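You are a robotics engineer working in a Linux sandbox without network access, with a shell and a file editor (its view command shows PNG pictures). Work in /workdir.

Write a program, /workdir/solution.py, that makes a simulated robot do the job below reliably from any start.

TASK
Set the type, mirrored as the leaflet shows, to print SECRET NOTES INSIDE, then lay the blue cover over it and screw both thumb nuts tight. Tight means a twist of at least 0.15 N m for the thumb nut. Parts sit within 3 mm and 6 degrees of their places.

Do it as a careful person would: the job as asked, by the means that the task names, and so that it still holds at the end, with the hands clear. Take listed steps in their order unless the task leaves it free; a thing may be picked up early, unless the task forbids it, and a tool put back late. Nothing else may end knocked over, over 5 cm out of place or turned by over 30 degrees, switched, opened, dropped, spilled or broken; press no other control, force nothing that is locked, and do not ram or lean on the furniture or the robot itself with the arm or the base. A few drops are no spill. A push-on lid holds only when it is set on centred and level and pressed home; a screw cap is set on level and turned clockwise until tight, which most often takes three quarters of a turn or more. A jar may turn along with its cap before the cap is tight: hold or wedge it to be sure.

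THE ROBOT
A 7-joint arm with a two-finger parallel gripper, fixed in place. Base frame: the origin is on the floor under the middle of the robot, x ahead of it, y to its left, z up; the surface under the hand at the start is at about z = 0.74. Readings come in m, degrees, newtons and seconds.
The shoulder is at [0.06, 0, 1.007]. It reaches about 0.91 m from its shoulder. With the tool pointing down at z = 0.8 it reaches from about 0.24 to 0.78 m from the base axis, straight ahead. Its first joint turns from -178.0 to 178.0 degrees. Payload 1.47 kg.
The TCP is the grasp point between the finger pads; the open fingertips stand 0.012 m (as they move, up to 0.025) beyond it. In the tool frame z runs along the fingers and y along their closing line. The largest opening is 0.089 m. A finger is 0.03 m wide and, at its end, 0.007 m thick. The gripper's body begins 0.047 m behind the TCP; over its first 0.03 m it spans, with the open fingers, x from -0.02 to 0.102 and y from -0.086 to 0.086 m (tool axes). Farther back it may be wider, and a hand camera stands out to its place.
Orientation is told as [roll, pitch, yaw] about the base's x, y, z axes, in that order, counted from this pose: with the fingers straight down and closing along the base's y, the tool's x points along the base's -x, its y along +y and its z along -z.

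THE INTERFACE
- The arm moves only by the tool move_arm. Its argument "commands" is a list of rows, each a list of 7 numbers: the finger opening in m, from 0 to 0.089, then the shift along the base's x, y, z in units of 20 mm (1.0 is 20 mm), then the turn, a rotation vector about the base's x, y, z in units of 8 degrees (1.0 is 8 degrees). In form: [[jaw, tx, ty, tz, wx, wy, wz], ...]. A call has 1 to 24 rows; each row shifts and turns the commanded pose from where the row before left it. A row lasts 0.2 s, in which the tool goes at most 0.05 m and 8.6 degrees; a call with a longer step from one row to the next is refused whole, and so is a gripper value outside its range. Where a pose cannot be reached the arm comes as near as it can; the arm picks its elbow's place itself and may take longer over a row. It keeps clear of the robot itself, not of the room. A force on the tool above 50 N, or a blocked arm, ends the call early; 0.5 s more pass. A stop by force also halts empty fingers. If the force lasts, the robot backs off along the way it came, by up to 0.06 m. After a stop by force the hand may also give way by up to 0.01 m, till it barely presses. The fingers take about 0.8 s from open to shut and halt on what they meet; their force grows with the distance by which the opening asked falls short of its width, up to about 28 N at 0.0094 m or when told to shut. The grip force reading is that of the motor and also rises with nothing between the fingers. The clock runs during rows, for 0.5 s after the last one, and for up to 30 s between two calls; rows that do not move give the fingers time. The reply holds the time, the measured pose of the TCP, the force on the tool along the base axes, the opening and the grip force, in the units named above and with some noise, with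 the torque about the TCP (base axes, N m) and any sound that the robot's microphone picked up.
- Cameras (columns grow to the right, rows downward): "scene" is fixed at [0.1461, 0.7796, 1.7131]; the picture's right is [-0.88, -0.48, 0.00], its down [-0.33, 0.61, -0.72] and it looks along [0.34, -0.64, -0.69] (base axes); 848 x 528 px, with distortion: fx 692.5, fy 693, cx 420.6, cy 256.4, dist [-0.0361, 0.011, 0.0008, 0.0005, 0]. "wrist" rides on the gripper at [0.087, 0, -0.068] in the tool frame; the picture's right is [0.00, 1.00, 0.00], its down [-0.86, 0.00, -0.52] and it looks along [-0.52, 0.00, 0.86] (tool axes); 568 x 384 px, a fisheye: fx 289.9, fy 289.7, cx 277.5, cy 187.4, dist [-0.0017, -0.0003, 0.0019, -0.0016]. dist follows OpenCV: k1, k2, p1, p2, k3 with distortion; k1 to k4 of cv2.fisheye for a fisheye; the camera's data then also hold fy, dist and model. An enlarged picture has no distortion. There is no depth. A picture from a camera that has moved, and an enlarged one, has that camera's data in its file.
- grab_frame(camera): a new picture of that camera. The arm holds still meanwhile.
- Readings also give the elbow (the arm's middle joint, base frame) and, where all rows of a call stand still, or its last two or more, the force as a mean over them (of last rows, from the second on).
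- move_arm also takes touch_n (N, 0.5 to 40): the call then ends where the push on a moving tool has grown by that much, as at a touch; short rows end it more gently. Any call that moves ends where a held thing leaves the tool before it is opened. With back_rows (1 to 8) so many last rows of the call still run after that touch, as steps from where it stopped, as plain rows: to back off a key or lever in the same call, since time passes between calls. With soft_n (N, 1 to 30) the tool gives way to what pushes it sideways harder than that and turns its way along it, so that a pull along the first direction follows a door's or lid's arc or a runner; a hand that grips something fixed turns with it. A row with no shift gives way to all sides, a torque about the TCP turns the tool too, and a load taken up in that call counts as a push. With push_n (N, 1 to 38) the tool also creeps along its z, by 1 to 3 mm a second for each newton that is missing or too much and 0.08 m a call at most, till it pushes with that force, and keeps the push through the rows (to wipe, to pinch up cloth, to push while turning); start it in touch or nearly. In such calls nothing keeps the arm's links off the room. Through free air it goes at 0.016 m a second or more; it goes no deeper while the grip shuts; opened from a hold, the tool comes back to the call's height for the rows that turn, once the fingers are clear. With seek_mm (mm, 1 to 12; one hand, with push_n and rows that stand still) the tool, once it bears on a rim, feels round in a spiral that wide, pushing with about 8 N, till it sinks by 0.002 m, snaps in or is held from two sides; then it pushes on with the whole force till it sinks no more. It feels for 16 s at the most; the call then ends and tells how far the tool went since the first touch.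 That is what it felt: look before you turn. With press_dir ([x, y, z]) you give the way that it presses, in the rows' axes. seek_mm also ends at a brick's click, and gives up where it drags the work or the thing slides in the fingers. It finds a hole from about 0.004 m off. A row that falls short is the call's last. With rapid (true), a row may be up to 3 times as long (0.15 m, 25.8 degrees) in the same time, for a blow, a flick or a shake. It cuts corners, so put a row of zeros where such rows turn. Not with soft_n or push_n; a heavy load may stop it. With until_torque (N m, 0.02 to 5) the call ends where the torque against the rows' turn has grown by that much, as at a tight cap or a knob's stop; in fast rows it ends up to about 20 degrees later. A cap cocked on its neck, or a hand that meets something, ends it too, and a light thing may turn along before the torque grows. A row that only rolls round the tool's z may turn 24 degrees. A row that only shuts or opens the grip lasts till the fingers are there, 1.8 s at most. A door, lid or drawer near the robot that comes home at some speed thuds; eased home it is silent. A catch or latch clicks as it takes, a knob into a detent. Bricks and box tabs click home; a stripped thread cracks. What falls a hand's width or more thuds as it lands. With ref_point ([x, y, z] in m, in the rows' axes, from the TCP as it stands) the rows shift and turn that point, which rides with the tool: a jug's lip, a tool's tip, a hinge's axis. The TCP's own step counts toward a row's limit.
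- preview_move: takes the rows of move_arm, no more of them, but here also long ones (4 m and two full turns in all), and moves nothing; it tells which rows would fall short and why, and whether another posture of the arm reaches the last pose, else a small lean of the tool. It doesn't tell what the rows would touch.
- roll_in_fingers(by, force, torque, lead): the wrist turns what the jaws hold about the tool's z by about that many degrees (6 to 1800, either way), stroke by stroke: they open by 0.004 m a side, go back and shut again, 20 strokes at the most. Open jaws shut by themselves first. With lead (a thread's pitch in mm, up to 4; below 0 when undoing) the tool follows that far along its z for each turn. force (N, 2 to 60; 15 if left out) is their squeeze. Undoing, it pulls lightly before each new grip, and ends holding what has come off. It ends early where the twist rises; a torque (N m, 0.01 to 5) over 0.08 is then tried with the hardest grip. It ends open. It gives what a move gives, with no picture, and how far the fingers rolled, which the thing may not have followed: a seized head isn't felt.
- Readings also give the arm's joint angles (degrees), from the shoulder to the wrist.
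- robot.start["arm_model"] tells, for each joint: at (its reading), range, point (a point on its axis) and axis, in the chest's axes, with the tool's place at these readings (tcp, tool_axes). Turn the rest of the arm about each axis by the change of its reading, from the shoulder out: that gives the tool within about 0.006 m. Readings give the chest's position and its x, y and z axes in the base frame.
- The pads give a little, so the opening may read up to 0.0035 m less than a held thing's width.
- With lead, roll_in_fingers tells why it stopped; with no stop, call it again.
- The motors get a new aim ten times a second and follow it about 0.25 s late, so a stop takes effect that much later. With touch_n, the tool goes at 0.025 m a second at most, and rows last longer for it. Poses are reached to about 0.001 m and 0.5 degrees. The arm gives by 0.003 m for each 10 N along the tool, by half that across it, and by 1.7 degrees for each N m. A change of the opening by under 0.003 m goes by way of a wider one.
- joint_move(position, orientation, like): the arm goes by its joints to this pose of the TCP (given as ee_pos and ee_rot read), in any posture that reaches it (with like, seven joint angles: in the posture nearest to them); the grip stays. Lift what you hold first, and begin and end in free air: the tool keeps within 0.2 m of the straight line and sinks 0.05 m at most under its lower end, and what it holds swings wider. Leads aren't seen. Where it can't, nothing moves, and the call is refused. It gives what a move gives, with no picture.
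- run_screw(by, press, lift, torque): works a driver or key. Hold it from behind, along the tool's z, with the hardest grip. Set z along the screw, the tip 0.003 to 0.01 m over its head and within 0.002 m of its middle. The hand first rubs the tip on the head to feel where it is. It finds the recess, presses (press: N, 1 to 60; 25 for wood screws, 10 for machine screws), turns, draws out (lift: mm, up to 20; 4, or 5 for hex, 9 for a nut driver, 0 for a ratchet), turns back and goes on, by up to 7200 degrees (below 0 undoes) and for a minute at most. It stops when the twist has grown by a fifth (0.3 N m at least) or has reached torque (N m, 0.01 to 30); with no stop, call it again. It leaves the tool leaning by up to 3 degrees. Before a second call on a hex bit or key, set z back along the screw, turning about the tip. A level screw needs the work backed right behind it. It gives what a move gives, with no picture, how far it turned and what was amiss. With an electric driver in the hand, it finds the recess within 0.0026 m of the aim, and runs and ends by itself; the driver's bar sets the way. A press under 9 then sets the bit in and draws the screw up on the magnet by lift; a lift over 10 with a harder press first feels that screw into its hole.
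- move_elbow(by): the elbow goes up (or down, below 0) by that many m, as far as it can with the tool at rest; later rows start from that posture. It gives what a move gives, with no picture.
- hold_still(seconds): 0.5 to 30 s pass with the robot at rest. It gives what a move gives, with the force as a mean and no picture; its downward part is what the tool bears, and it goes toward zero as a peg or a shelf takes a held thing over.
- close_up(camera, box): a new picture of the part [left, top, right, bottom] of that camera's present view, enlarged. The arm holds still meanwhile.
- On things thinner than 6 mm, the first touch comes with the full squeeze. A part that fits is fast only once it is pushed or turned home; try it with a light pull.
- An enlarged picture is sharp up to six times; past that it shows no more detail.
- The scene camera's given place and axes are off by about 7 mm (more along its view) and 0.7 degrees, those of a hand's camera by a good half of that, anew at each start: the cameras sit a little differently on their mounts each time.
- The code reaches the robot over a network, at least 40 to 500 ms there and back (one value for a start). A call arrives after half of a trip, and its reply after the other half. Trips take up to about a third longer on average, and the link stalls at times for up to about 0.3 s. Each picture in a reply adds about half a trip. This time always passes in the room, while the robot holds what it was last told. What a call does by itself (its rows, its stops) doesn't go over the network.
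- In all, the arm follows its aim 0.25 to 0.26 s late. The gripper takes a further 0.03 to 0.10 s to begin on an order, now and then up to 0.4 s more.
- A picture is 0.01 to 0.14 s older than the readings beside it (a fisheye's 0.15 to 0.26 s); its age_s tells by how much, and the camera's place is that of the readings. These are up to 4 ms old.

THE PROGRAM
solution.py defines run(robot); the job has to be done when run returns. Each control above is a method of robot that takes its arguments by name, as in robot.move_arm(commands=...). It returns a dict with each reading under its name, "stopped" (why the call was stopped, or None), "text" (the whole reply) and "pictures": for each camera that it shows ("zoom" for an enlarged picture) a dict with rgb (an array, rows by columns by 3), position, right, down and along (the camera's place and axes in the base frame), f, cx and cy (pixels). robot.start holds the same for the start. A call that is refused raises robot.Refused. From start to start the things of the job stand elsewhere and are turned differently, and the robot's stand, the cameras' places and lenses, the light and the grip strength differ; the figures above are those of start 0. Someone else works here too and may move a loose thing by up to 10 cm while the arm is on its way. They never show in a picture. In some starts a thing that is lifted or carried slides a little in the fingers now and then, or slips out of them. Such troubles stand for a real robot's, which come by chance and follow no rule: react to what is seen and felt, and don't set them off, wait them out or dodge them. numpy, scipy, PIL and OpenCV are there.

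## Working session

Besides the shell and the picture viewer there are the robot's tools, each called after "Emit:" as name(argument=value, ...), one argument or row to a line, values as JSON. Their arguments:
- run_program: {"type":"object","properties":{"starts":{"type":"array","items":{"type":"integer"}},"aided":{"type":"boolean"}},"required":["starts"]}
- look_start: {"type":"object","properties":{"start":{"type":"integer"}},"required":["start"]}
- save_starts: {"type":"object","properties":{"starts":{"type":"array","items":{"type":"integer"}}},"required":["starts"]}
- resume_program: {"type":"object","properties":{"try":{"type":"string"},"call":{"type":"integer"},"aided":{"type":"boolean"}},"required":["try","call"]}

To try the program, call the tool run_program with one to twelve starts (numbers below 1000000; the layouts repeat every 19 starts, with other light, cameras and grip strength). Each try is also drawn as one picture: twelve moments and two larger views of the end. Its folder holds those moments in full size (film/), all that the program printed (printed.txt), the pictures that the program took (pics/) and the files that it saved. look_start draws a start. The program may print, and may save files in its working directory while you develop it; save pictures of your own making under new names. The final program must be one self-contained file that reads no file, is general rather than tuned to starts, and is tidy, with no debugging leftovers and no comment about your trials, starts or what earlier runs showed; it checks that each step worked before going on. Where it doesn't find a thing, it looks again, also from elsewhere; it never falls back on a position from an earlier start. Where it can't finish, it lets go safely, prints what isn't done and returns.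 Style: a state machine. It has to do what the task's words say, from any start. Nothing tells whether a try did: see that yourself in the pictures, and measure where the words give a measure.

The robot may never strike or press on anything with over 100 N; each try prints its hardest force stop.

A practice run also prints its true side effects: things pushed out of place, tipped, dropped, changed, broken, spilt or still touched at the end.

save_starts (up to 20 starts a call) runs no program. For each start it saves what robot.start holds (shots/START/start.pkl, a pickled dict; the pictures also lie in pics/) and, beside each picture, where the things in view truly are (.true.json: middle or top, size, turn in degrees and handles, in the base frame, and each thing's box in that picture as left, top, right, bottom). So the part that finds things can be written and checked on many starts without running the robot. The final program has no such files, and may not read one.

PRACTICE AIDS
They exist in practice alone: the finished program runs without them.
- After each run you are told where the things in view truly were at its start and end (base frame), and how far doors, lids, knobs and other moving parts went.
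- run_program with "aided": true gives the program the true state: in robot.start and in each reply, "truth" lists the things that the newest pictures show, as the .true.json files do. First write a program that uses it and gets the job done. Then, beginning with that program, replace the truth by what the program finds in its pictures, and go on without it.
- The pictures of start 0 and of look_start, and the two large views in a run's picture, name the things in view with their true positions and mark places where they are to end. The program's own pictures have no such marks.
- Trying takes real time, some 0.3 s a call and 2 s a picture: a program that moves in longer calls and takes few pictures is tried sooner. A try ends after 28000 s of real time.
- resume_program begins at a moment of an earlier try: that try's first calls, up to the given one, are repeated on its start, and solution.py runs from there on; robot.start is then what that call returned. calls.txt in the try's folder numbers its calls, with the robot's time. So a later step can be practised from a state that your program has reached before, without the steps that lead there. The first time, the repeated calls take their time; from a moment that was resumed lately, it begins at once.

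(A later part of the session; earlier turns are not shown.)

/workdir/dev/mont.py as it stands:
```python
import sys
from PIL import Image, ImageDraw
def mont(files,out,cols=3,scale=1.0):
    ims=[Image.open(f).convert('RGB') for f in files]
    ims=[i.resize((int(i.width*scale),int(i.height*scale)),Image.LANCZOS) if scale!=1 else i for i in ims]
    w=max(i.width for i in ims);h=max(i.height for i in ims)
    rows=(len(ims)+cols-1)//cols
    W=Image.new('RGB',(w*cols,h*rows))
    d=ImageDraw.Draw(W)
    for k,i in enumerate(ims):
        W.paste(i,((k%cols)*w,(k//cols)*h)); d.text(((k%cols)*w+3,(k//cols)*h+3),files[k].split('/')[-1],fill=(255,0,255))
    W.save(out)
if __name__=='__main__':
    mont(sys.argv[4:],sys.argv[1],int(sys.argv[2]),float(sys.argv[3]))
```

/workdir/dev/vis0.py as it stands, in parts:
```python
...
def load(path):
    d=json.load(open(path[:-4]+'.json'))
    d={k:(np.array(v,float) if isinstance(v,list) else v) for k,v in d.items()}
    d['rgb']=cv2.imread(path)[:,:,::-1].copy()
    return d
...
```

View /workdir/start0/pics/000_scene.png

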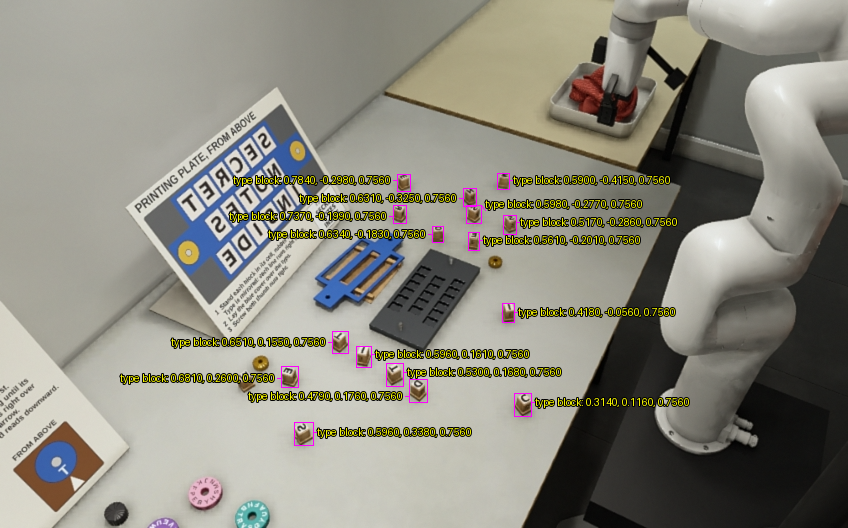

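View /workdir/dev/m2.png

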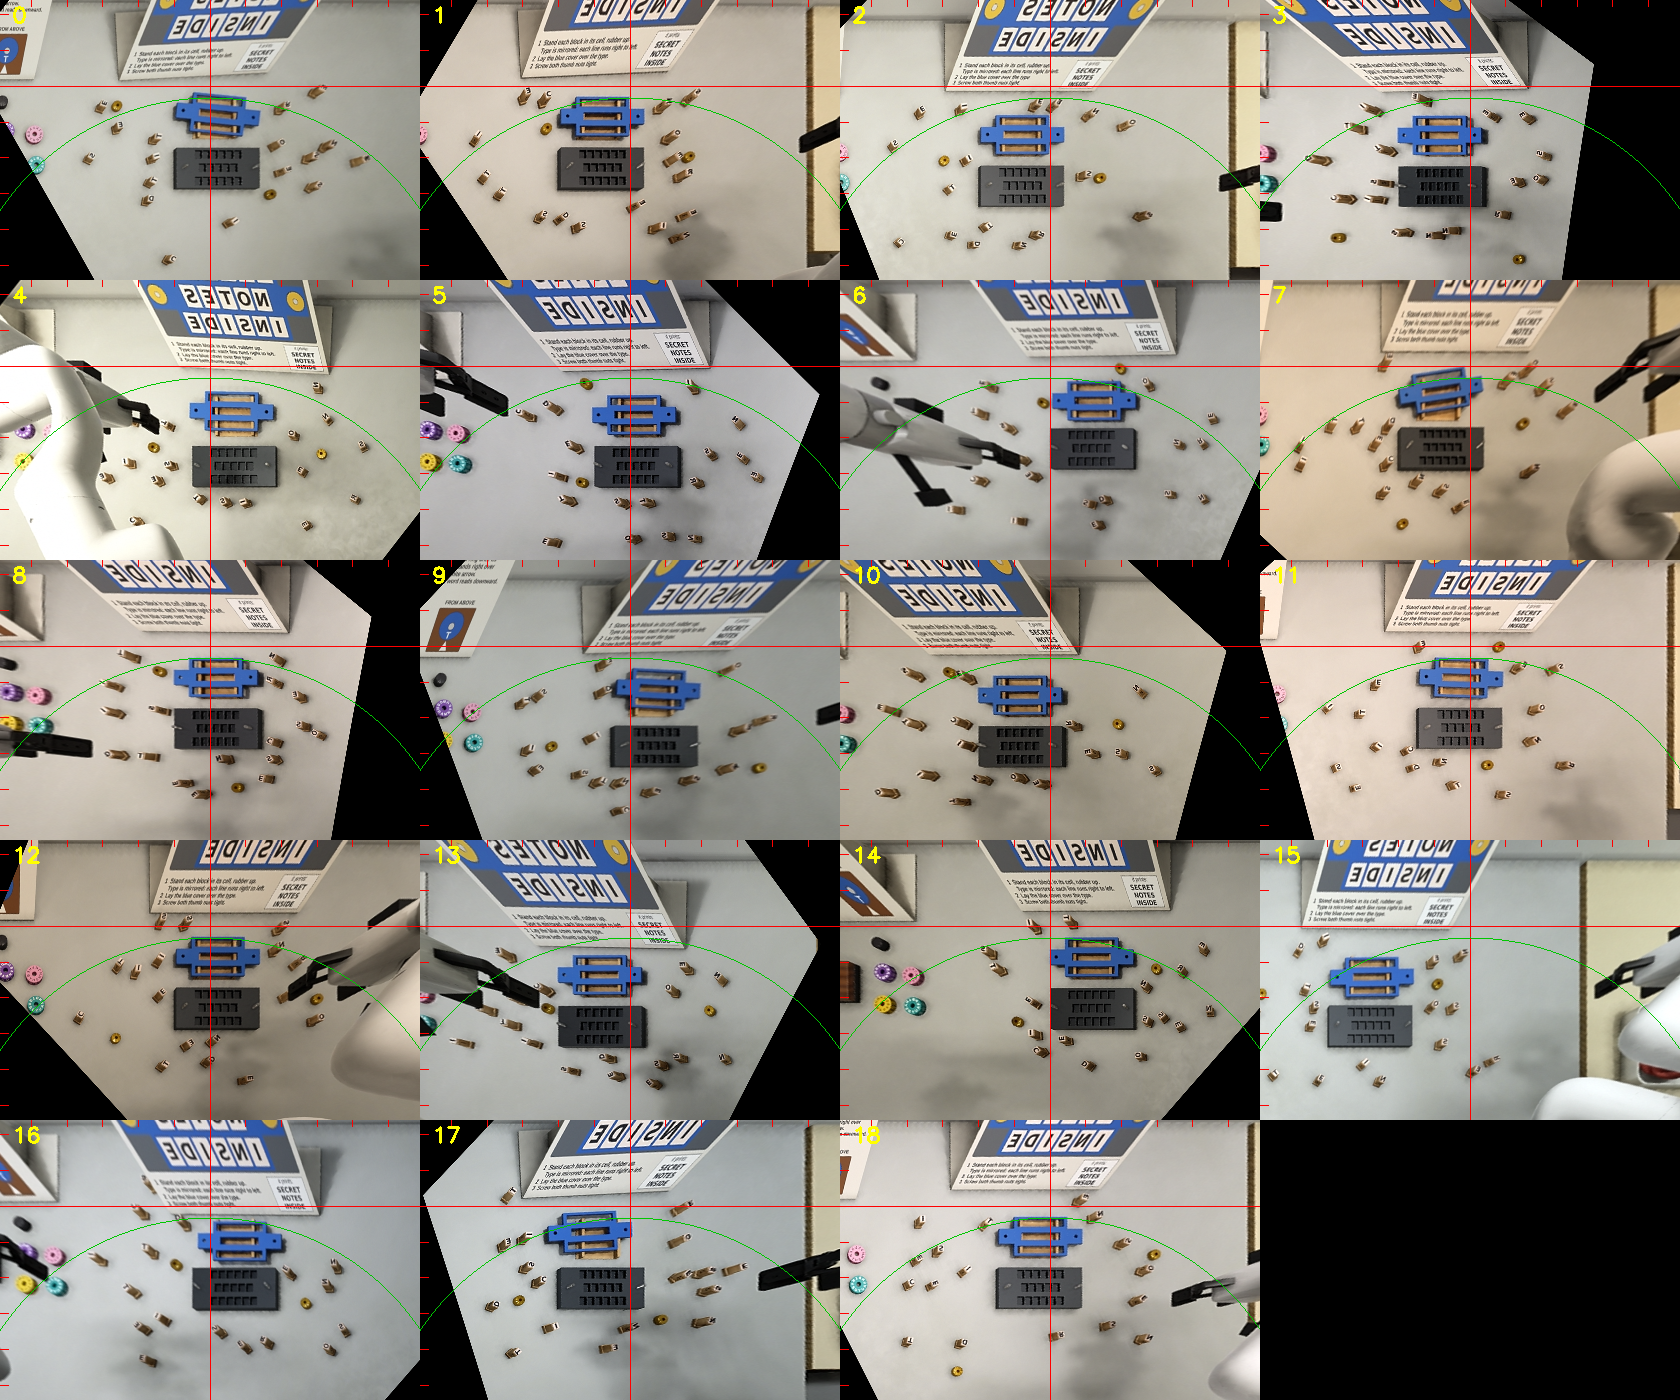

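```bash
cd /workdir; python3 dev/mont.py dev/m.png 3 1.0 runs/005_start0/pics/016_zoom.png runs/005_start0/pics/021_zoom.png runs/005_start0/pics/030_zoom.png runs/005_start0/pics/036_zoom.png runs/005_start0/pics/039_zoom.png runs/005_start0/pics/084_zoom.png; ls runs/00[3-7]_start0/pics | head -200 | tr '\n' ' '; cat runs/007_start0/printed.txt | cut -c1-400 | head -60
```

```text
runs/003_start0/pics: 000_scene.json 000_scene.png 000_wrist.json 000_wrist.png 001_zoom.json 001_zoom.png 002_zoom.json 002_zoom.png 003_zoom.json 003_zoom.png 005_wrist.json 005_wrist.png 007_zoom.json 007_zoom.png 009_wrist.json 009_wrist.png 010_zoom.json 010_zoom.png 011_zoom.json 011_zoom.png 013_wrist.json 013_wrist.png 015_zoom.json 015_zoom.png 018_wrist.json 018_wrist.png 020_zoom.json 020_zoom.png  runs/004_start0/pics: 000_scene.json 000_scene.png 000_wrist.json 000_wrist.png 004_zoom.json 004_zoom.png 006_zoom.json 006_zoom.png 008_zoom.json 008_zoom.png 011_zoom.json 011_zoom.png 013_zoom.json 013_zoom.png 015_zoom.json 015_zoom.png 018_zoom.json 018_zoom.png 022_zoom.json 022_zoom.png 024_zoom.json 024_zoom.png 027_zoom.json 027_zoom.png 029_zoom.json 029_zoom.png 031_zoom.json 031_zoom.png 034_zoom.json 034_zoom.png 038_zoom.json 038_zoom.png 041_zoom.json 041_zoom.png 043_zoom.json 043_zoom.png 046_zoom.json 046_zoom.png 048_zoom.json 048_zoom.png 058_wrist.json 058_wrist.png 064_wrist.json 064_wrist.png 070_wrist.json 070_wrist.png 076_wrist.json 076_wrist.png 082_wrist.json 082_wrist.png  runs/005_start0/pics: 000_scene.json 000_scene.png 000_wrist.json 000_wrist.png 004_zoom.json 004_zoom.png 006_zoom.json 006_zoom.png 009_zoom.json 009_zoom.png 011_zoom.json 011_zoom.png 016_zoom.json 016_zoom.png 018_zoom.json 018_zoom.png 021_zoom.json 021_zoom.png 030_zoom.json 030_zoom.png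 033_zoom.json 033_zoom.png 036_zoom.json 036_zoom.png 039_zoom.json 039_zoom.png 043_zoom.json 043_zoom.png 045_zoom.json 045_zoom.png 048_zoom.json 048_zoom.png 057_zoom.json 057_zoom.png 060_zoom.json 060_zoom.png 063_zoom.json 063_zoom.png 066_zoom.json 066_zoom.png 070_zoom.json 070_zoom.png 072_zoom.json 072_zoom.png 075_zoom.json 075_zoom.png 084_zoom.json 084_zoom.png 087_zoom.json 087_zoom.png 090_zoom.json 090_zoom.png 093_zoom.json 093_zoom.png 095_zoom.json 095_zoom.png  runs/006_start0/pics: 000_scene.json 000_scene.png 000_wrist.json 000_wrist.png 004_zoom.json 004_zoom.png 006_zoom.json 006_zoom.png 017_zoom.json 017_zoom.png 021_zoom.json 021_zoom.png 022_zoom.json 022_zoom.png 031_zoom.json 031_zoom.png 032_wrist.json 032_wrist.png 033_zoom.json 033_zoom.png 037_zoom.json 037_zoom.png 040_zoom.json 040_zoom.png 052_zoom.json 052_zoom.png 057_zoom.json 057_zoom.png 059_zoom.json 059_zoom.png 062_zoom.json 062_zoom.png 065_zoom.json 065_zoom.png 068_zoom.json 068_zoom.png 071_zoom.json 071_zoom.png 073_zoom.json 073_zoom.png 075_zoom.json 075_zoom.png 088_zoom.json 088_zoom.png 096_zoom.json 096_zoom.png 098_zoom.json 098_zoom.png 102_zoom.json 102_zoom.png 104_zoom.json 104_zoom.png 106_zoom.json 106_zoom.png 108_zoom.json 108_zoom.png 110_zoom.json 110_zoom.png 113_zoom.json start t 80.9 p [0.5669, -0.1118, 0.7979] [-0.2, 0.1, 149.9] F [0.3, 0.0, 0.0] T [-0.03, 0.01, 0.01] w 0.0001 18.4 q [-1.1, 23.4, -11.9, 116.9, 7.6, 40.3, 12.3] ['mean force: [0.17, 0.02, 0.14]', 'fingers rolled: 300.0', 'strokes: 2', 'stopped: the grip shut on nothing']
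 [ 0.5696 -0.1183  0.7875] t 82.2 p [0.5665, -0.1118, 0.797] [-0.2, 0.1, 149.9] F [0.5, -0.3, -0.2] T [0.0, -0.04, 0.01] w 0.04 0.1 q [-1.1, 23.5, -11.9, 117.0, 7.6, 40.1, 12.3] ["stopped in row 2: the force on the tool changed by as much as was asked; the commanded pose now lies on the row's line, as far along as the tool got"]
  fine [ 0.5687 -0.1163  0.7904] t 83.2 p [0.5692, -0.1162, 0.7912] [-0.3, 0.1, 149.9] F [0.0, -0.2, 0.3] T [-0.03, 0.01, 0.01] w 0.04 0.1 q [-1.7, 24.7, -11.8, 116.2, 8.0, 39.7, 11.6] []
  fine [ 0.569  -0.1178  0.7878] t 84.3 p [0.5687, -0.1178, 0.7886] [-0.2, 0.1, 149.8] F [0.0, 0.1, 0.2] T [-0.01, 0.01, 0.01] w 0.04 0.1 q [-1.8, 25.0, -11.7, 116.3, 8.1, 39.3, 11.4] []
zoom before [217, 196, 337, 316] 4.32 times; it has an f, cx and cy of its own 1252.0 286.4 -37.4 (568, 568, 3) [ 0.6432 -0.1613  0.8562] []
roll 108.6 t 147.4 p [0.5648, -0.1223, 0.79] [0.1, -0.6, 13.4] F [0.0, -0.3, -0.4] T [0.02, -0.03, -0.01] w 0.014 0.1 q [19.5, 28.7, -34.9, 116.4, 25.0, 41.6, 135.6] ['mean force: [-0.23, -0.16, -0.09]', 'fingers rolled: 676.0', 'strokes: 8']
 [ 0.5696 -0.1183  0.7875] t 148.8 p [0.5697, -0.118, 0.7871] [0.0, -0.2, 13.4] F [-0.1, 0.3, -0.4] T [-0.01, 0.0, 0.01] w 0.0401 0.0 q [19.7, 29.8, -34.6, 115.2, 24.9, 42.1, 136.4] []
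zoom before [216, 200, 336, 320] 4.28 times; it has an f, cx and cy of its own 1240.9 291.1 -54.4 (568, 568, 3) [ 0.4844 -0.1383  0.8548] []
roll 90.7 t 209.4 p [0.5639, -0.1203, 0.7882] [0.0, 0.2, -27.1] F [-0.2, -0.1, 1.1] T [0.01, 0.01, 0.01] w 0.014 0.1 q [25.8, 31.6, -41.6, 115.6, 30.1, 44.0, 173.1] ['mean force: [-0.35, -0.28, -0.09]', 'fingers rolled: 940.0', 'strokes: 6']
 [ 0.5696 -0.1183  0.7875] t 210.6 p [0.5697, -0.1182, 0.7874] [0.0, 0.2, -27.1] F [-0.5, 0.8, 0.1] T [0.0, 0.01, -0.01] w 0.0399 0.1 q [25.5, 32.5, -41.2, 114.4, 30.4, 44.4, 173.4] []
zoom before [217, 200, 337, 320] 4.28 times; it has an f, cx and cy of its own 1242.1 286.3 -54.5 (568, 568, 3) [ 0.4922 -0.0787  0.8557] []
roll 64.5 t 246.1 p [0.5634, -0.1204, 0.7881] [0.1, 0.1, 6.1] F [0.1, 0.4, 0.0] T [0.01, -0.02, -0.01] w 0.0141 0.1 q [20.0, 29.1, -35.2, 116.2, 24.7, 42.2, 143.4] ['mean force: [-0.2, 0.01, -0.06]', 'fingers rolled: 286.0', 'strokes: 4', 'stopped: it turns too hard, or the strokes slip, at about 0.10 N m']
zoom rolled [220, 209, 340, 329] 4.20 times; it has an f, cx and cy of its own 1217.0 272.0 -91.2 (568, 568, 3) [ 0.4771 -0.1297  0.856 ] []
still {} t 248.1 p [0.5634, -0.1204, 0.7881] [0.0, 0.1, 6.1] F [0.4, -0.4, -0.2] T [0.06, 0.0, -0.02] w 0.0077 28.5 q [20.0, 29.1, -35.2, 116.2, 24.7, 42.2, 143.4] ['mean force: [0.2, 0.14, 0.15]']
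twist t 253.3 p [0.5639, -0.1205, 0.7881] [0.0, 0.3, -13.8] F [-0.3, 0.3, -0.1] T [-0.02, -0.03, 0.04] w 0.0077 27.7 q [23.3, 30.6, -38.9, 115.7, 27.7, 43.4, 161.3] []
still {} t 254.8 p [0.5639, -0.1205, 0.7881] [0.0, 0.3, -13.9] F [-0.1, 0.4, -0.6] T [0.05, 0.0, -0.01] w 0.0077 28.1 q [23.3, 30.6, -38.9, 115.7, 27.7, 43.3, 161.4] ['mean force: [0.37, 0.06, -0.07]']
back t 256.0 p [0.5639, -0.1205, 0.7881] [0.0, 0.3, -12.6] F [0.2, 0.1, 0.2] T [0.01, -0.02, -0.11] w 0.0077 27.6 q [23.1, 30.5, -38.7, 115.7, 27.5, 43.3, 160.3] []
twist t 261.2 p [0.5636, -0.1206, 0.7881] [-0.1, 0.2, -32.4] F [-3.4, -1.8, 0.6] T [0.0, 0.02, 0.02] w 0.0077 28.2 q [32.0, 35.3, -48.9, 115.0, 36.8, 46.6, 174.0] []
still {} t 262.6 p [0.5636, -0.1206, 0.7881] [-0.1, 0.2, -32.4] F [-3.1, -1.7, 1.5] T [0.03, 0.03, 0.03] w 0.0077 28.0 q [32.0, 35.3, -48.9, 115.0, 36.8, 46.6, 174.0] ['mean force: [-2.35, -1.22, 0.48]']
back t 263.9 p [0.5637, -0.1206, 0.7881] [-0.2, 0.3, -30.8] F [-1.3, -0.8, -0.5] T [-0.02, 0.04, -0.04] w 0.0077 27.8 q [31.7, 35.2, -48.6, 114.9, 36.3, 46.6, 172.7] []
twist t 268.7 p [0.5634, -0.1203, 0.7881] [0.1, 0.5, -50.8] F [-2.8, -1.6, 0.4] T [0.03, 0.08, 0.07] w 0.0077 28.0 q [50.0, 65.3, -78.6, 111.4, 70.1, 71.8, 175.2] []
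still {} t 270.2 p [0.5634, -0.1203, 0.7881] [0.1, 0.4, -50.8] F [-2.9, -0.9, 0.2] T [0.0, 0.08, 0.1] w 0.0077 27.7 q [50.0, 65.4, -78.6, 111.4, 70.1, 71.8, 175.2] ['mean force: [-2.86, -1.36, 0.07]']
back t 271.4 p [0.5634, -0.1203, 0.7881] [0.0, 0.4, -49.1] F [-0.9, 0.2, 0.3] T [-0.01, 0.06, -0.06] w 0.0072 27.9 q [50.0, 65.1, -78.4, 111.4, 69.8, 71.6, 173.7] []
still {} t 272.8 p [0.5635, -0.1203, 0.7881] [0.0, 0.4, -49.1] F [0.7, 0.2, -1.0] T [-0.02, 0.03, -0.03] w 0.0397 0.1 q [50.0, 65.1, -78.4, 111.4, 69.8, 71.6, 173.7] ['mean force: [0.2, 0.02, 0.25]']
up [ 0.5635 -0.1203  0.8581] t 274.1 p [0.5628, -0.1194, 0.8583] [0.0, 0.3, -49.1] F [0.6, -0.6, -1.1] T [-0.03, 0.01, -0.02] w 0.0397 0.1 q [52.7, 62.7, -87.4, 109.7, 64.8, 79.2, 175.3] []
 [ 0.5635 -0.1203  0.8581] t 275.3 p [0.5633, -0.1185, 0.8572] [-0.2, 0.1, -54.5] F [0.2, 0.2, 0.1] T [-0.01, -0.02, 0.01] w 0.0397 0.0 q [47.5, 98.1, -109.7, 108.3, 91.6, 111.2, 175.4] ['out of reach, approached as far as the arm can: row 2 (row 2: joint 7 at its end (1 is at the shoulder); short by 0.001 m and 7.0 degrees)']
 [ 0.5635 -0.1203  0.8581] t 278.6 p [0.5634, -0.119, 0.8568] [0.1, 0.2, 35.5] F [0.4, 0.5, 0.2] T [-0.01, 0.02, 0.0] w 0.0397 0.0 q [47.1, 99.0, -110.2, 108.2, 92.3, 111.9, 85.3] []
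 [0.57 0.   0.9 ] t 280.3 p [0.5696, 0.0022, 0.899] [-0.1, 0.3, 35.3] F [0.1, -0.5, 0.6] T [-0.03, 0.02, 0.01] w 0.0397 0.0 q [59.1, 97.3, -115.6, 107.2, 89.3, 116.5, 97.9] []
zoom plate [83, 0, 423, 299] 1.20 times; it has an f, cx and cy of its own 348.7 338.9 362.3 (568, 568, 3) [ 0.4989 -0.0479  0.9669] []
```

View /workdir/dev/m.png

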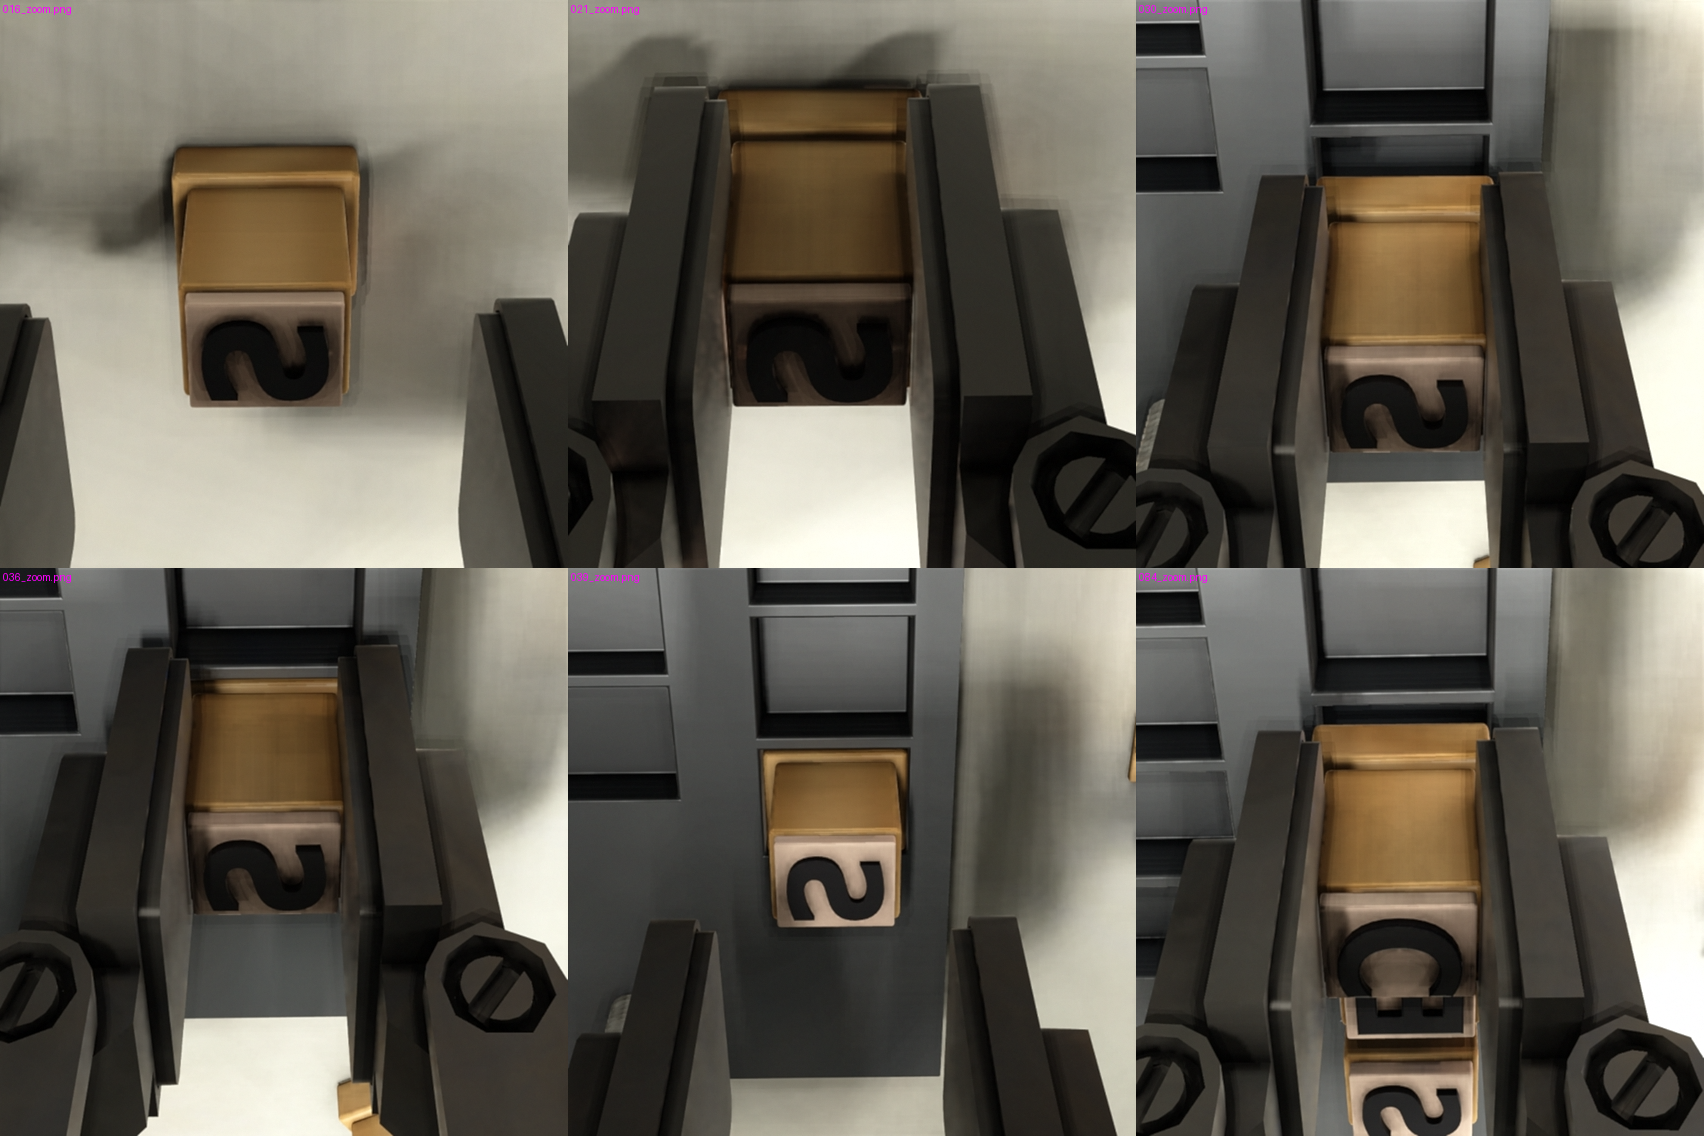

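```bash
cd /workdir; python3 dev/mont.py dev/m3.png 3 1.0 runs/004_start0/pics/022_zoom.png runs/004_start0/pics/024_zoom.png runs/004_start0/pics/027_zoom.png runs/004_start0/pics/004_zoom.png runs/004_start0/pics/038_zoom.png runs/004_start0/pics/041_zoom.png; python3 - <<'E'
import pickle
d=pickle.load(open('shots/0/start.pkl','rb'))
print(d.keys()); print(d['arm_model'])
E
```

```text
dict_keys(['stopped', 'text', 'time', 'ee_pos', 'ee_rot', 'contact_force', 'ft_torque', 'width', 'finger_force', 'joint angles', 'elbow', 'chest position', 'chest axes', 'pictures', 'arm_model'])
{'at': [-49.97, 2.31, -0.14, 103.04, 0.0, 74.65, 129.89], 'range': [[-175.0, 175.0], [-116.0, 118.0], [-175.0, 175.0], [-3.0, 181.0], [-175.0, 175.0], [-95.0, 178.0], [-175.0, 175.0]], 'point': [[0.06, 0.0, 0.0], [0.06, 0.0, 0.0], [0.0676, -0.0091, 0.2928], [0.1013, -0.0493, 0.2906], [0.3262, -0.3184, 0.2747], [0.3262, -0.3184, 0.2747], [0.375, -0.3768, 0.1777]], 'axis': [[0.0, 0.0, 1.0], [0.7657, 0.6432, 0.0], [0.026, -0.0309, 0.9992], [0.7672, 0.6414, -0.0001], [0.6185, -0.7399, -0.2648], [0.7672, 0.6414, 0.0], [0.0, -0.0001, -1.0]], 'slides': [False, False, False, False, False, False, False], 'tcp': [0.375, -0.3768, 0.0279], 'tool_axes': [[-1.0, 0.0, 0.0], [0.0, 1.0, -0.0001], [0.0, -0.0001, -1.0]]}
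```

View /workdir/dev/m3.png

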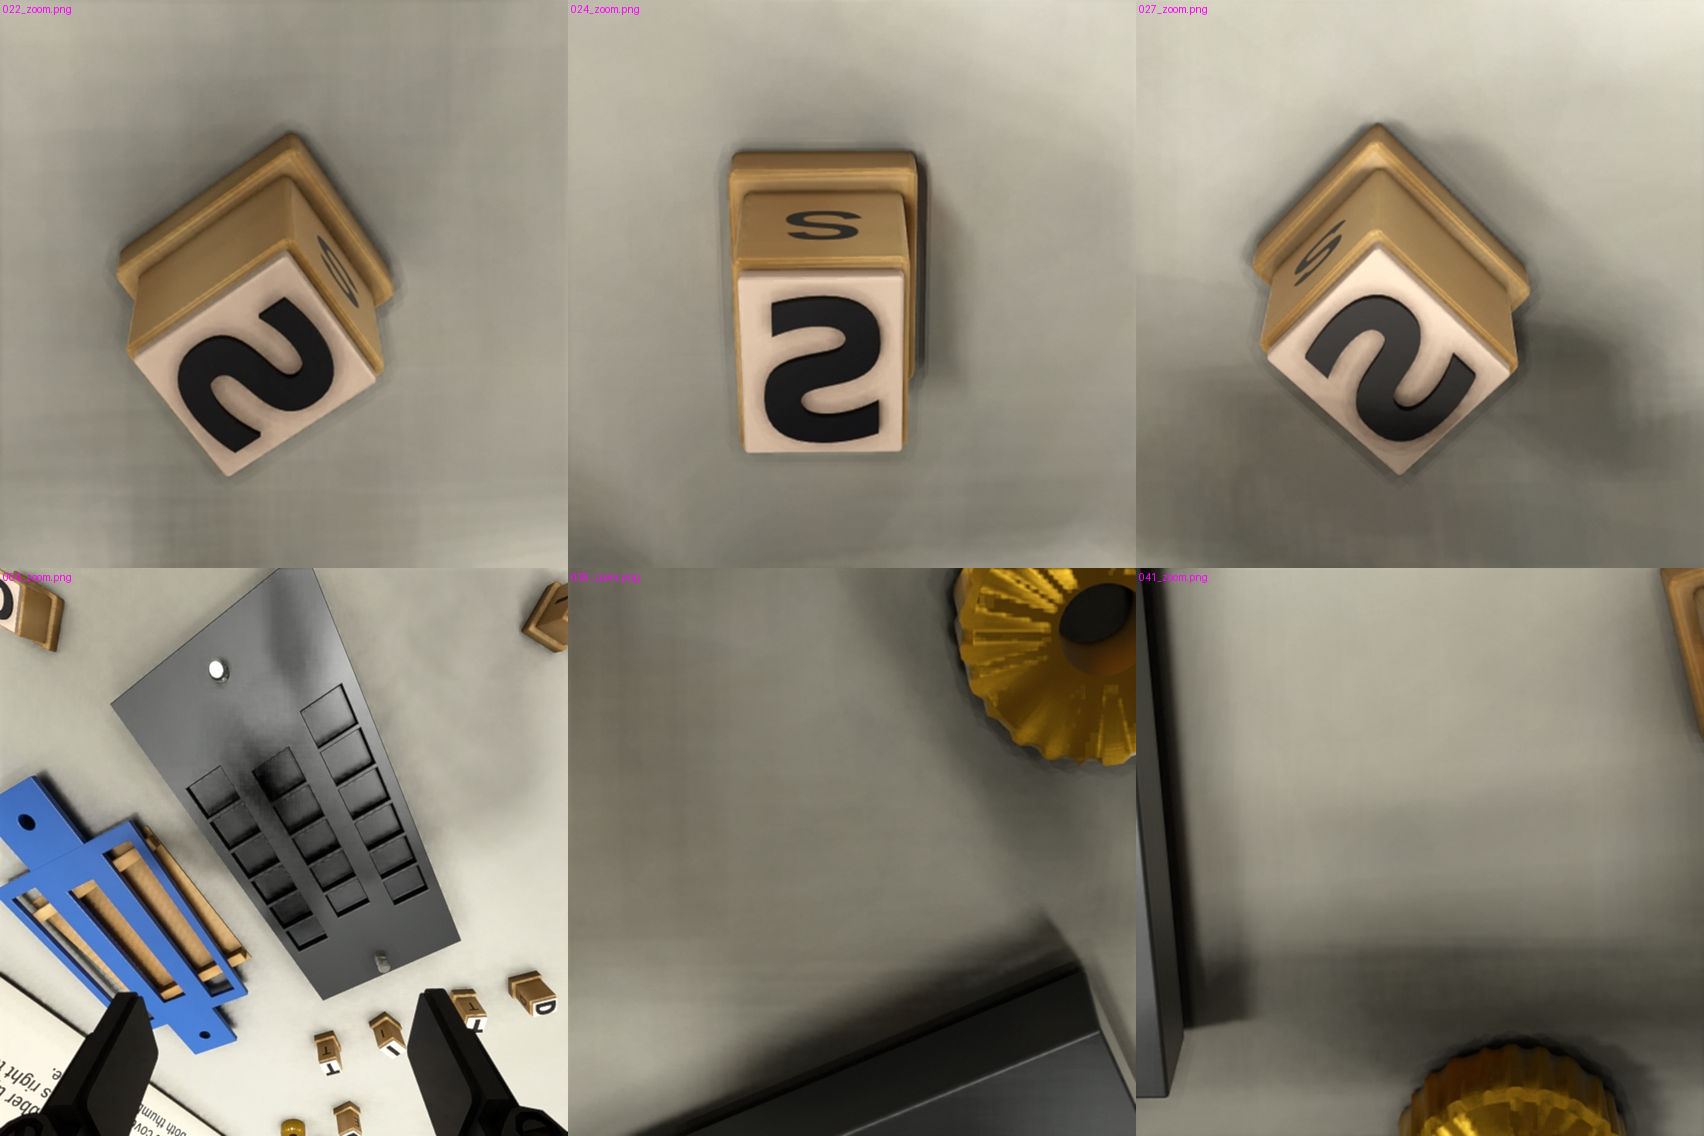

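```bash
cd /workdir; mkdir -p src; cat runs/004_start0/pics/004_zoom.json; echo; cat runs/004_start0/pics/058_wrist.json; echo
cat > src/a_base.py <<'E'
"""Set the type SECRET NOTES INSIDE, lay the blue cover over it and tighten both thumb nuts.

Lengths are in m, angles in degrees, poses are 4 x 4 matrices in the base frame. The hand's
frame has its origin in the TCP, z up the tool, y along the closing line and the camera on -x.
"""
import itertools
from dataclasses import dataclass

import cv2
import numpy as np
from scipy.ndimage import gaussian_filter1d, map_coordinates
from scipy.optimize import least_squares
from scipy.spatial.transform import Rotation

# The robot
SHOULDER = np.array([0.06, 0.0, 1.007])
WRIST_BACK, WRIST_OFFSET, WRIST_REACH = 0.2468, 0.076, 0.638
CAMERA_AT = np.array([-0.087, 0.0, 0.068])
CAMERA_AXES = np.array([[0.0, 1.0, 0.0], [0.8558, 0.0, 0.5172], [0.5172, 0.0, -0.8558]])
OPEN = 0.089
UP = np.array([0.0, 0.0, 1.0])


# ---------------------------------------------------------------- geometry

def frame(at=(0.0, 0.0, 0.0), yaw=0.0, pitch=0.0, roll=0.0):
    pose = np.eye(4)
    pose[:3, :3] = Rotation.from_euler("xyz", [roll, pitch, yaw], degrees=True).as_matrix()
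    pose[:3, 3] = at
    return pose


def apply(pose, points):
    return np.asarray(points, float) @ pose[:3, :3].T + pose[:3, 3]


def inverse(pose):
    return np.linalg.inv(pose)


def shifted(pose, by):
    return frame(by) @ pose


def raised(pose, by):
    return shifted(pose, by * UP)


def place_of(pose):
    return pose[:3, 3].copy()


def yaw_of(pose):
    return np.degrees(np.arctan2(-pose[0, 1], pose[1, 1]))


def pitch_of(pose):
    return np.degrees(np.arctan2(-pose[2, 0], pose[2, 2]))


def lean_of(pose):
    return np.degrees(np.arccos(np.clip(pose[2, 2], -1, 1)))


def wrap(angle, period=360.0):
    return (angle + period / 2) % period - period / 2


def apart(a, b):
    """Horizontal distance between two poses."""
    return np.linalg.norm(a[:2, 3] - b[:2, 3])


def azimuth(point):
    return np.degrees(np.arctan2(point[1] - SHOULDER[1], point[0] - SHOULDER[0]))


def twist_of(pose):
    """The hand's yaw against the arm's plane; the last joint has its ends next to 0 and 360."""
    return (yaw_of(pose) - azimuth(place_of(pose))) % 360


def reachable(pose):
    axis = pose[:3, 2]
    flange = place_of(pose) + WRIST_BACK * axis - SHOULDER
    along = flange @ axis
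    across = np.linalg.norm(flange - along * axis) - WRIST_OFFSET
    near = np.hypot(*pose[:2, 3]) < 0.26
    return np.hypot(along, across) <= WRIST_REACH and not near and 20 <= twist_of(pose) <= 340


def between(start, goal):
    """Hand poses on the straight way to the goal, turning the way that the last joint allows."""
    a, b = place_of(start), place_of(goal)
    turn = wrap(yaw_of(goal) - yaw_of(start))
    if abs(turn) > 10:
        turn = twist_of(goal) - twist_of(start) + azimuth(b) - azimuth(a)
    tilt = pitch_of(goal) - pitch_of(start)
    count = int(max(np.linalg.norm(b - a) / 0.04, np.hypot(turn, tilt) / 7.5)) + 1
    return [frame(a + (b - a) * s, yaw_of(start) + turn * s, pitch_of(start) + tilt * s)
            for s in np.arange(1, count + 1) / count]


def camera_over(point, yaw, pitch):
    """The hand pose that puts the camera at this point."""
    return frame(point, yaw, pitch) @ frame(-CAMERA_AT)


# ---------------------------------------------------------------- pictures

class View:
    """A wrist picture with its camera, corrected for how the camera really sits."""

    def __init__(self, picture, hand, opening, mount, white):
        self.picture, self.hand, self.opening = picture, hand, opening
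        self.rgb = cv2.GaussianBlur(np.asarray(picture["rgb"], np.float32) / white, (0, 0), 0.6)
        u, _, vt = np.linalg.svd([picture["right"], picture["down"], picture["along"]])
        self.given_axes = u @ vt
        self.set_mount(mount)

    def set_mount(self, mount):
        self.axes = Rotation.from_rotvec(mount[3:]).as_matrix() @ self.given_axes
        self.eye = np.asarray(self.picture["position"]) + mount[:3] @ self.given_axes

    def project(self, points):
        return pixels(self.picture, (np.asarray(points) - self.eye) @ self.axes.T)


def pixels(lens, rays):
    """Pixels of rays given in the camera's axes; a whole wrist picture is a fisheye's."""
    if lens.get("model") == "fisheye":
        radius = np.hypot(rays[..., 0], rays[..., 1]) + 1e-12
        angle = np.arctan2(radius, rays[..., 2])
        gain = angle * np.polyval([*lens["dist"][::-1], 1.0], angle ** 2) / radius
    else:
        gain = 1 / np.maximum(rays[..., 2], 1e-6)
    return (rays[..., :2] * gain[..., None] * [lens["f"], lens.get("fy", lens["f"])]
            + [lens["cx"], lens["cy"]])


# ---------------------------------------------------------------- the arm

class Arm:
    """Moves and pictures; every move is counted from the pose that was last measured."""

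    def __init__(self, robot):
        self.robot = robot
        self.lens = robot.start["pictures"]["wrist"]
        self.mount = np.zeros(6)
        self.white = np.ones(3, np.float32)
        self.jaw = OPEN
        self.note(robot.start)

    def note(self, reply):
        self.reply = reply
        roll, pitch, yaw = reply["ee_rot"]
        self.pose = frame(reply["ee_pos"], yaw, pitch, roll)
        self.width = reply["width"]
        return not reply["stopped"]

    def send(self, rows, **options):
        """Run rows of (shift, turn); False if they were stopped."""
        commands = [[float(x) for x in (self.jaw, *np.divide(shift, 0.02), *np.divide(turn, 8.0))]
                    for shift, turn in rows]
        return all(self.note(self.robot.move_arm(commands=commands[i:i + 24], **options))
                   for i in range(0, len(commands), 24))

    def follow(self, poses, rest=0, **options):
        rows = [(place_of(b) - place_of(a),
                 Rotation.from_matrix(b[:3, :3] @ a[:3, :3].T).as_rotvec(degrees=True))
                for a, b in zip([self.pose] + poses, poses)]
        return self.send(rows + [STILL] * rest, **options)

    def go(self, goal, rest=0, **options):
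        return self.follow(between(self.pose, goal), rest, **options)

    def jump(self, goal):
        """Go by the joints, into the posture with the elbow up."""
        like = [azimuth(place_of(goal)), 20, 0, 100, 0, 70, 180 - twist_of(goal)]
        return self.note(self.robot.joint_move(
            position=[float(x) for x in place_of(goal)],
            orientation=[0.0, float(pitch_of(goal)), float(yaw_of(goal))],
            like=[float(x) for x in like]))

    def grip(self, jaw):
        self.jaw = jaw
        self.send([STILL])
        return self.width

    def look(self, point=None, half=142):
        """A whole wrist picture, or an enlarged one of half that many pixels around a point."""
        if point is None:
            picture = self.robot.grab_frame(camera="wrist")["pictures"]["wrist"]
        else:
            ray = CAMERA_AXES @ (apply(inverse(self.pose), point) - CAMERA_AT)
            size = np.array(self.lens["rgb"].shape[1::-1])
            middle = np.clip(pixels(self.lens, ray), half, size - half)
            box = [int(x) for x in (*(middle - half), *(middle + half))]
            picture = self.robot.close_up(camera="wrist", box=box)["pictures"]["zoom"]
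        return View(picture, self.pose, self.width, self.mount, self.white)


STILL = (np.zeros(3), np.zeros(3))
E
cat > dev/e1.py <<'E'
def run(robot):
    a=Arm(robot)
    def say(t): print(t,a.reply['time'],a.reply['ee_pos'],a.reply['ee_rot'],a.reply['joint angles'],a.reply['stopped'],'REACH' if 'reach' in a.reply['text'] else '')
    say('start')
    a.jump(camera_over([0.5,0.05,1.25],180,40)); a.send([STILL]*2); say('top'); a.look()
    a.go(camera_over([0.5,0.05,1.15],180,62),rest=2); say('leaf'); a.look()
    for x,y in [(0.38,-0.36),(0.38,-0.1),(0.38,0.16),(0.38,0.42),(0.68,0.42),(0.68,0.16),(0.68,-0.1),(0.68,-0.36)]:
        a.go(camera_over([x,y,1.07],180,31),rest=2); say('tile'); a.look([x+0.05,y,0.77],142)
E
cat src/a_base.py dev/e1.py > solution.py
```

```text
{"position": [0.5557, -0.0856, 0.9586], "right": [-0.8667, 0.4989, 0.001], "down": [0.4276, 0.7418, 0.5167], "along": [0.2571, 0.4482, -0.8562], "f": 353.6, "cx": 289.5, "cy": 357.0, "age_s": 0.225}
{"position": [0.4489, 0.1353, 0.8679], "right": [1.0, 0.0024, 0.0008], "down": [0.0017, -0.8558, 0.5174], "along": [0.0019, -0.5174, -0.8558], "f": 289.9, "cx": 277.5, "cy": 187.4, "fy": 289.7, "dist": [-0.0017, -0.0003, 0.0019, -0.0016], "model": "fisheye", "age_s": 0.227}
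```

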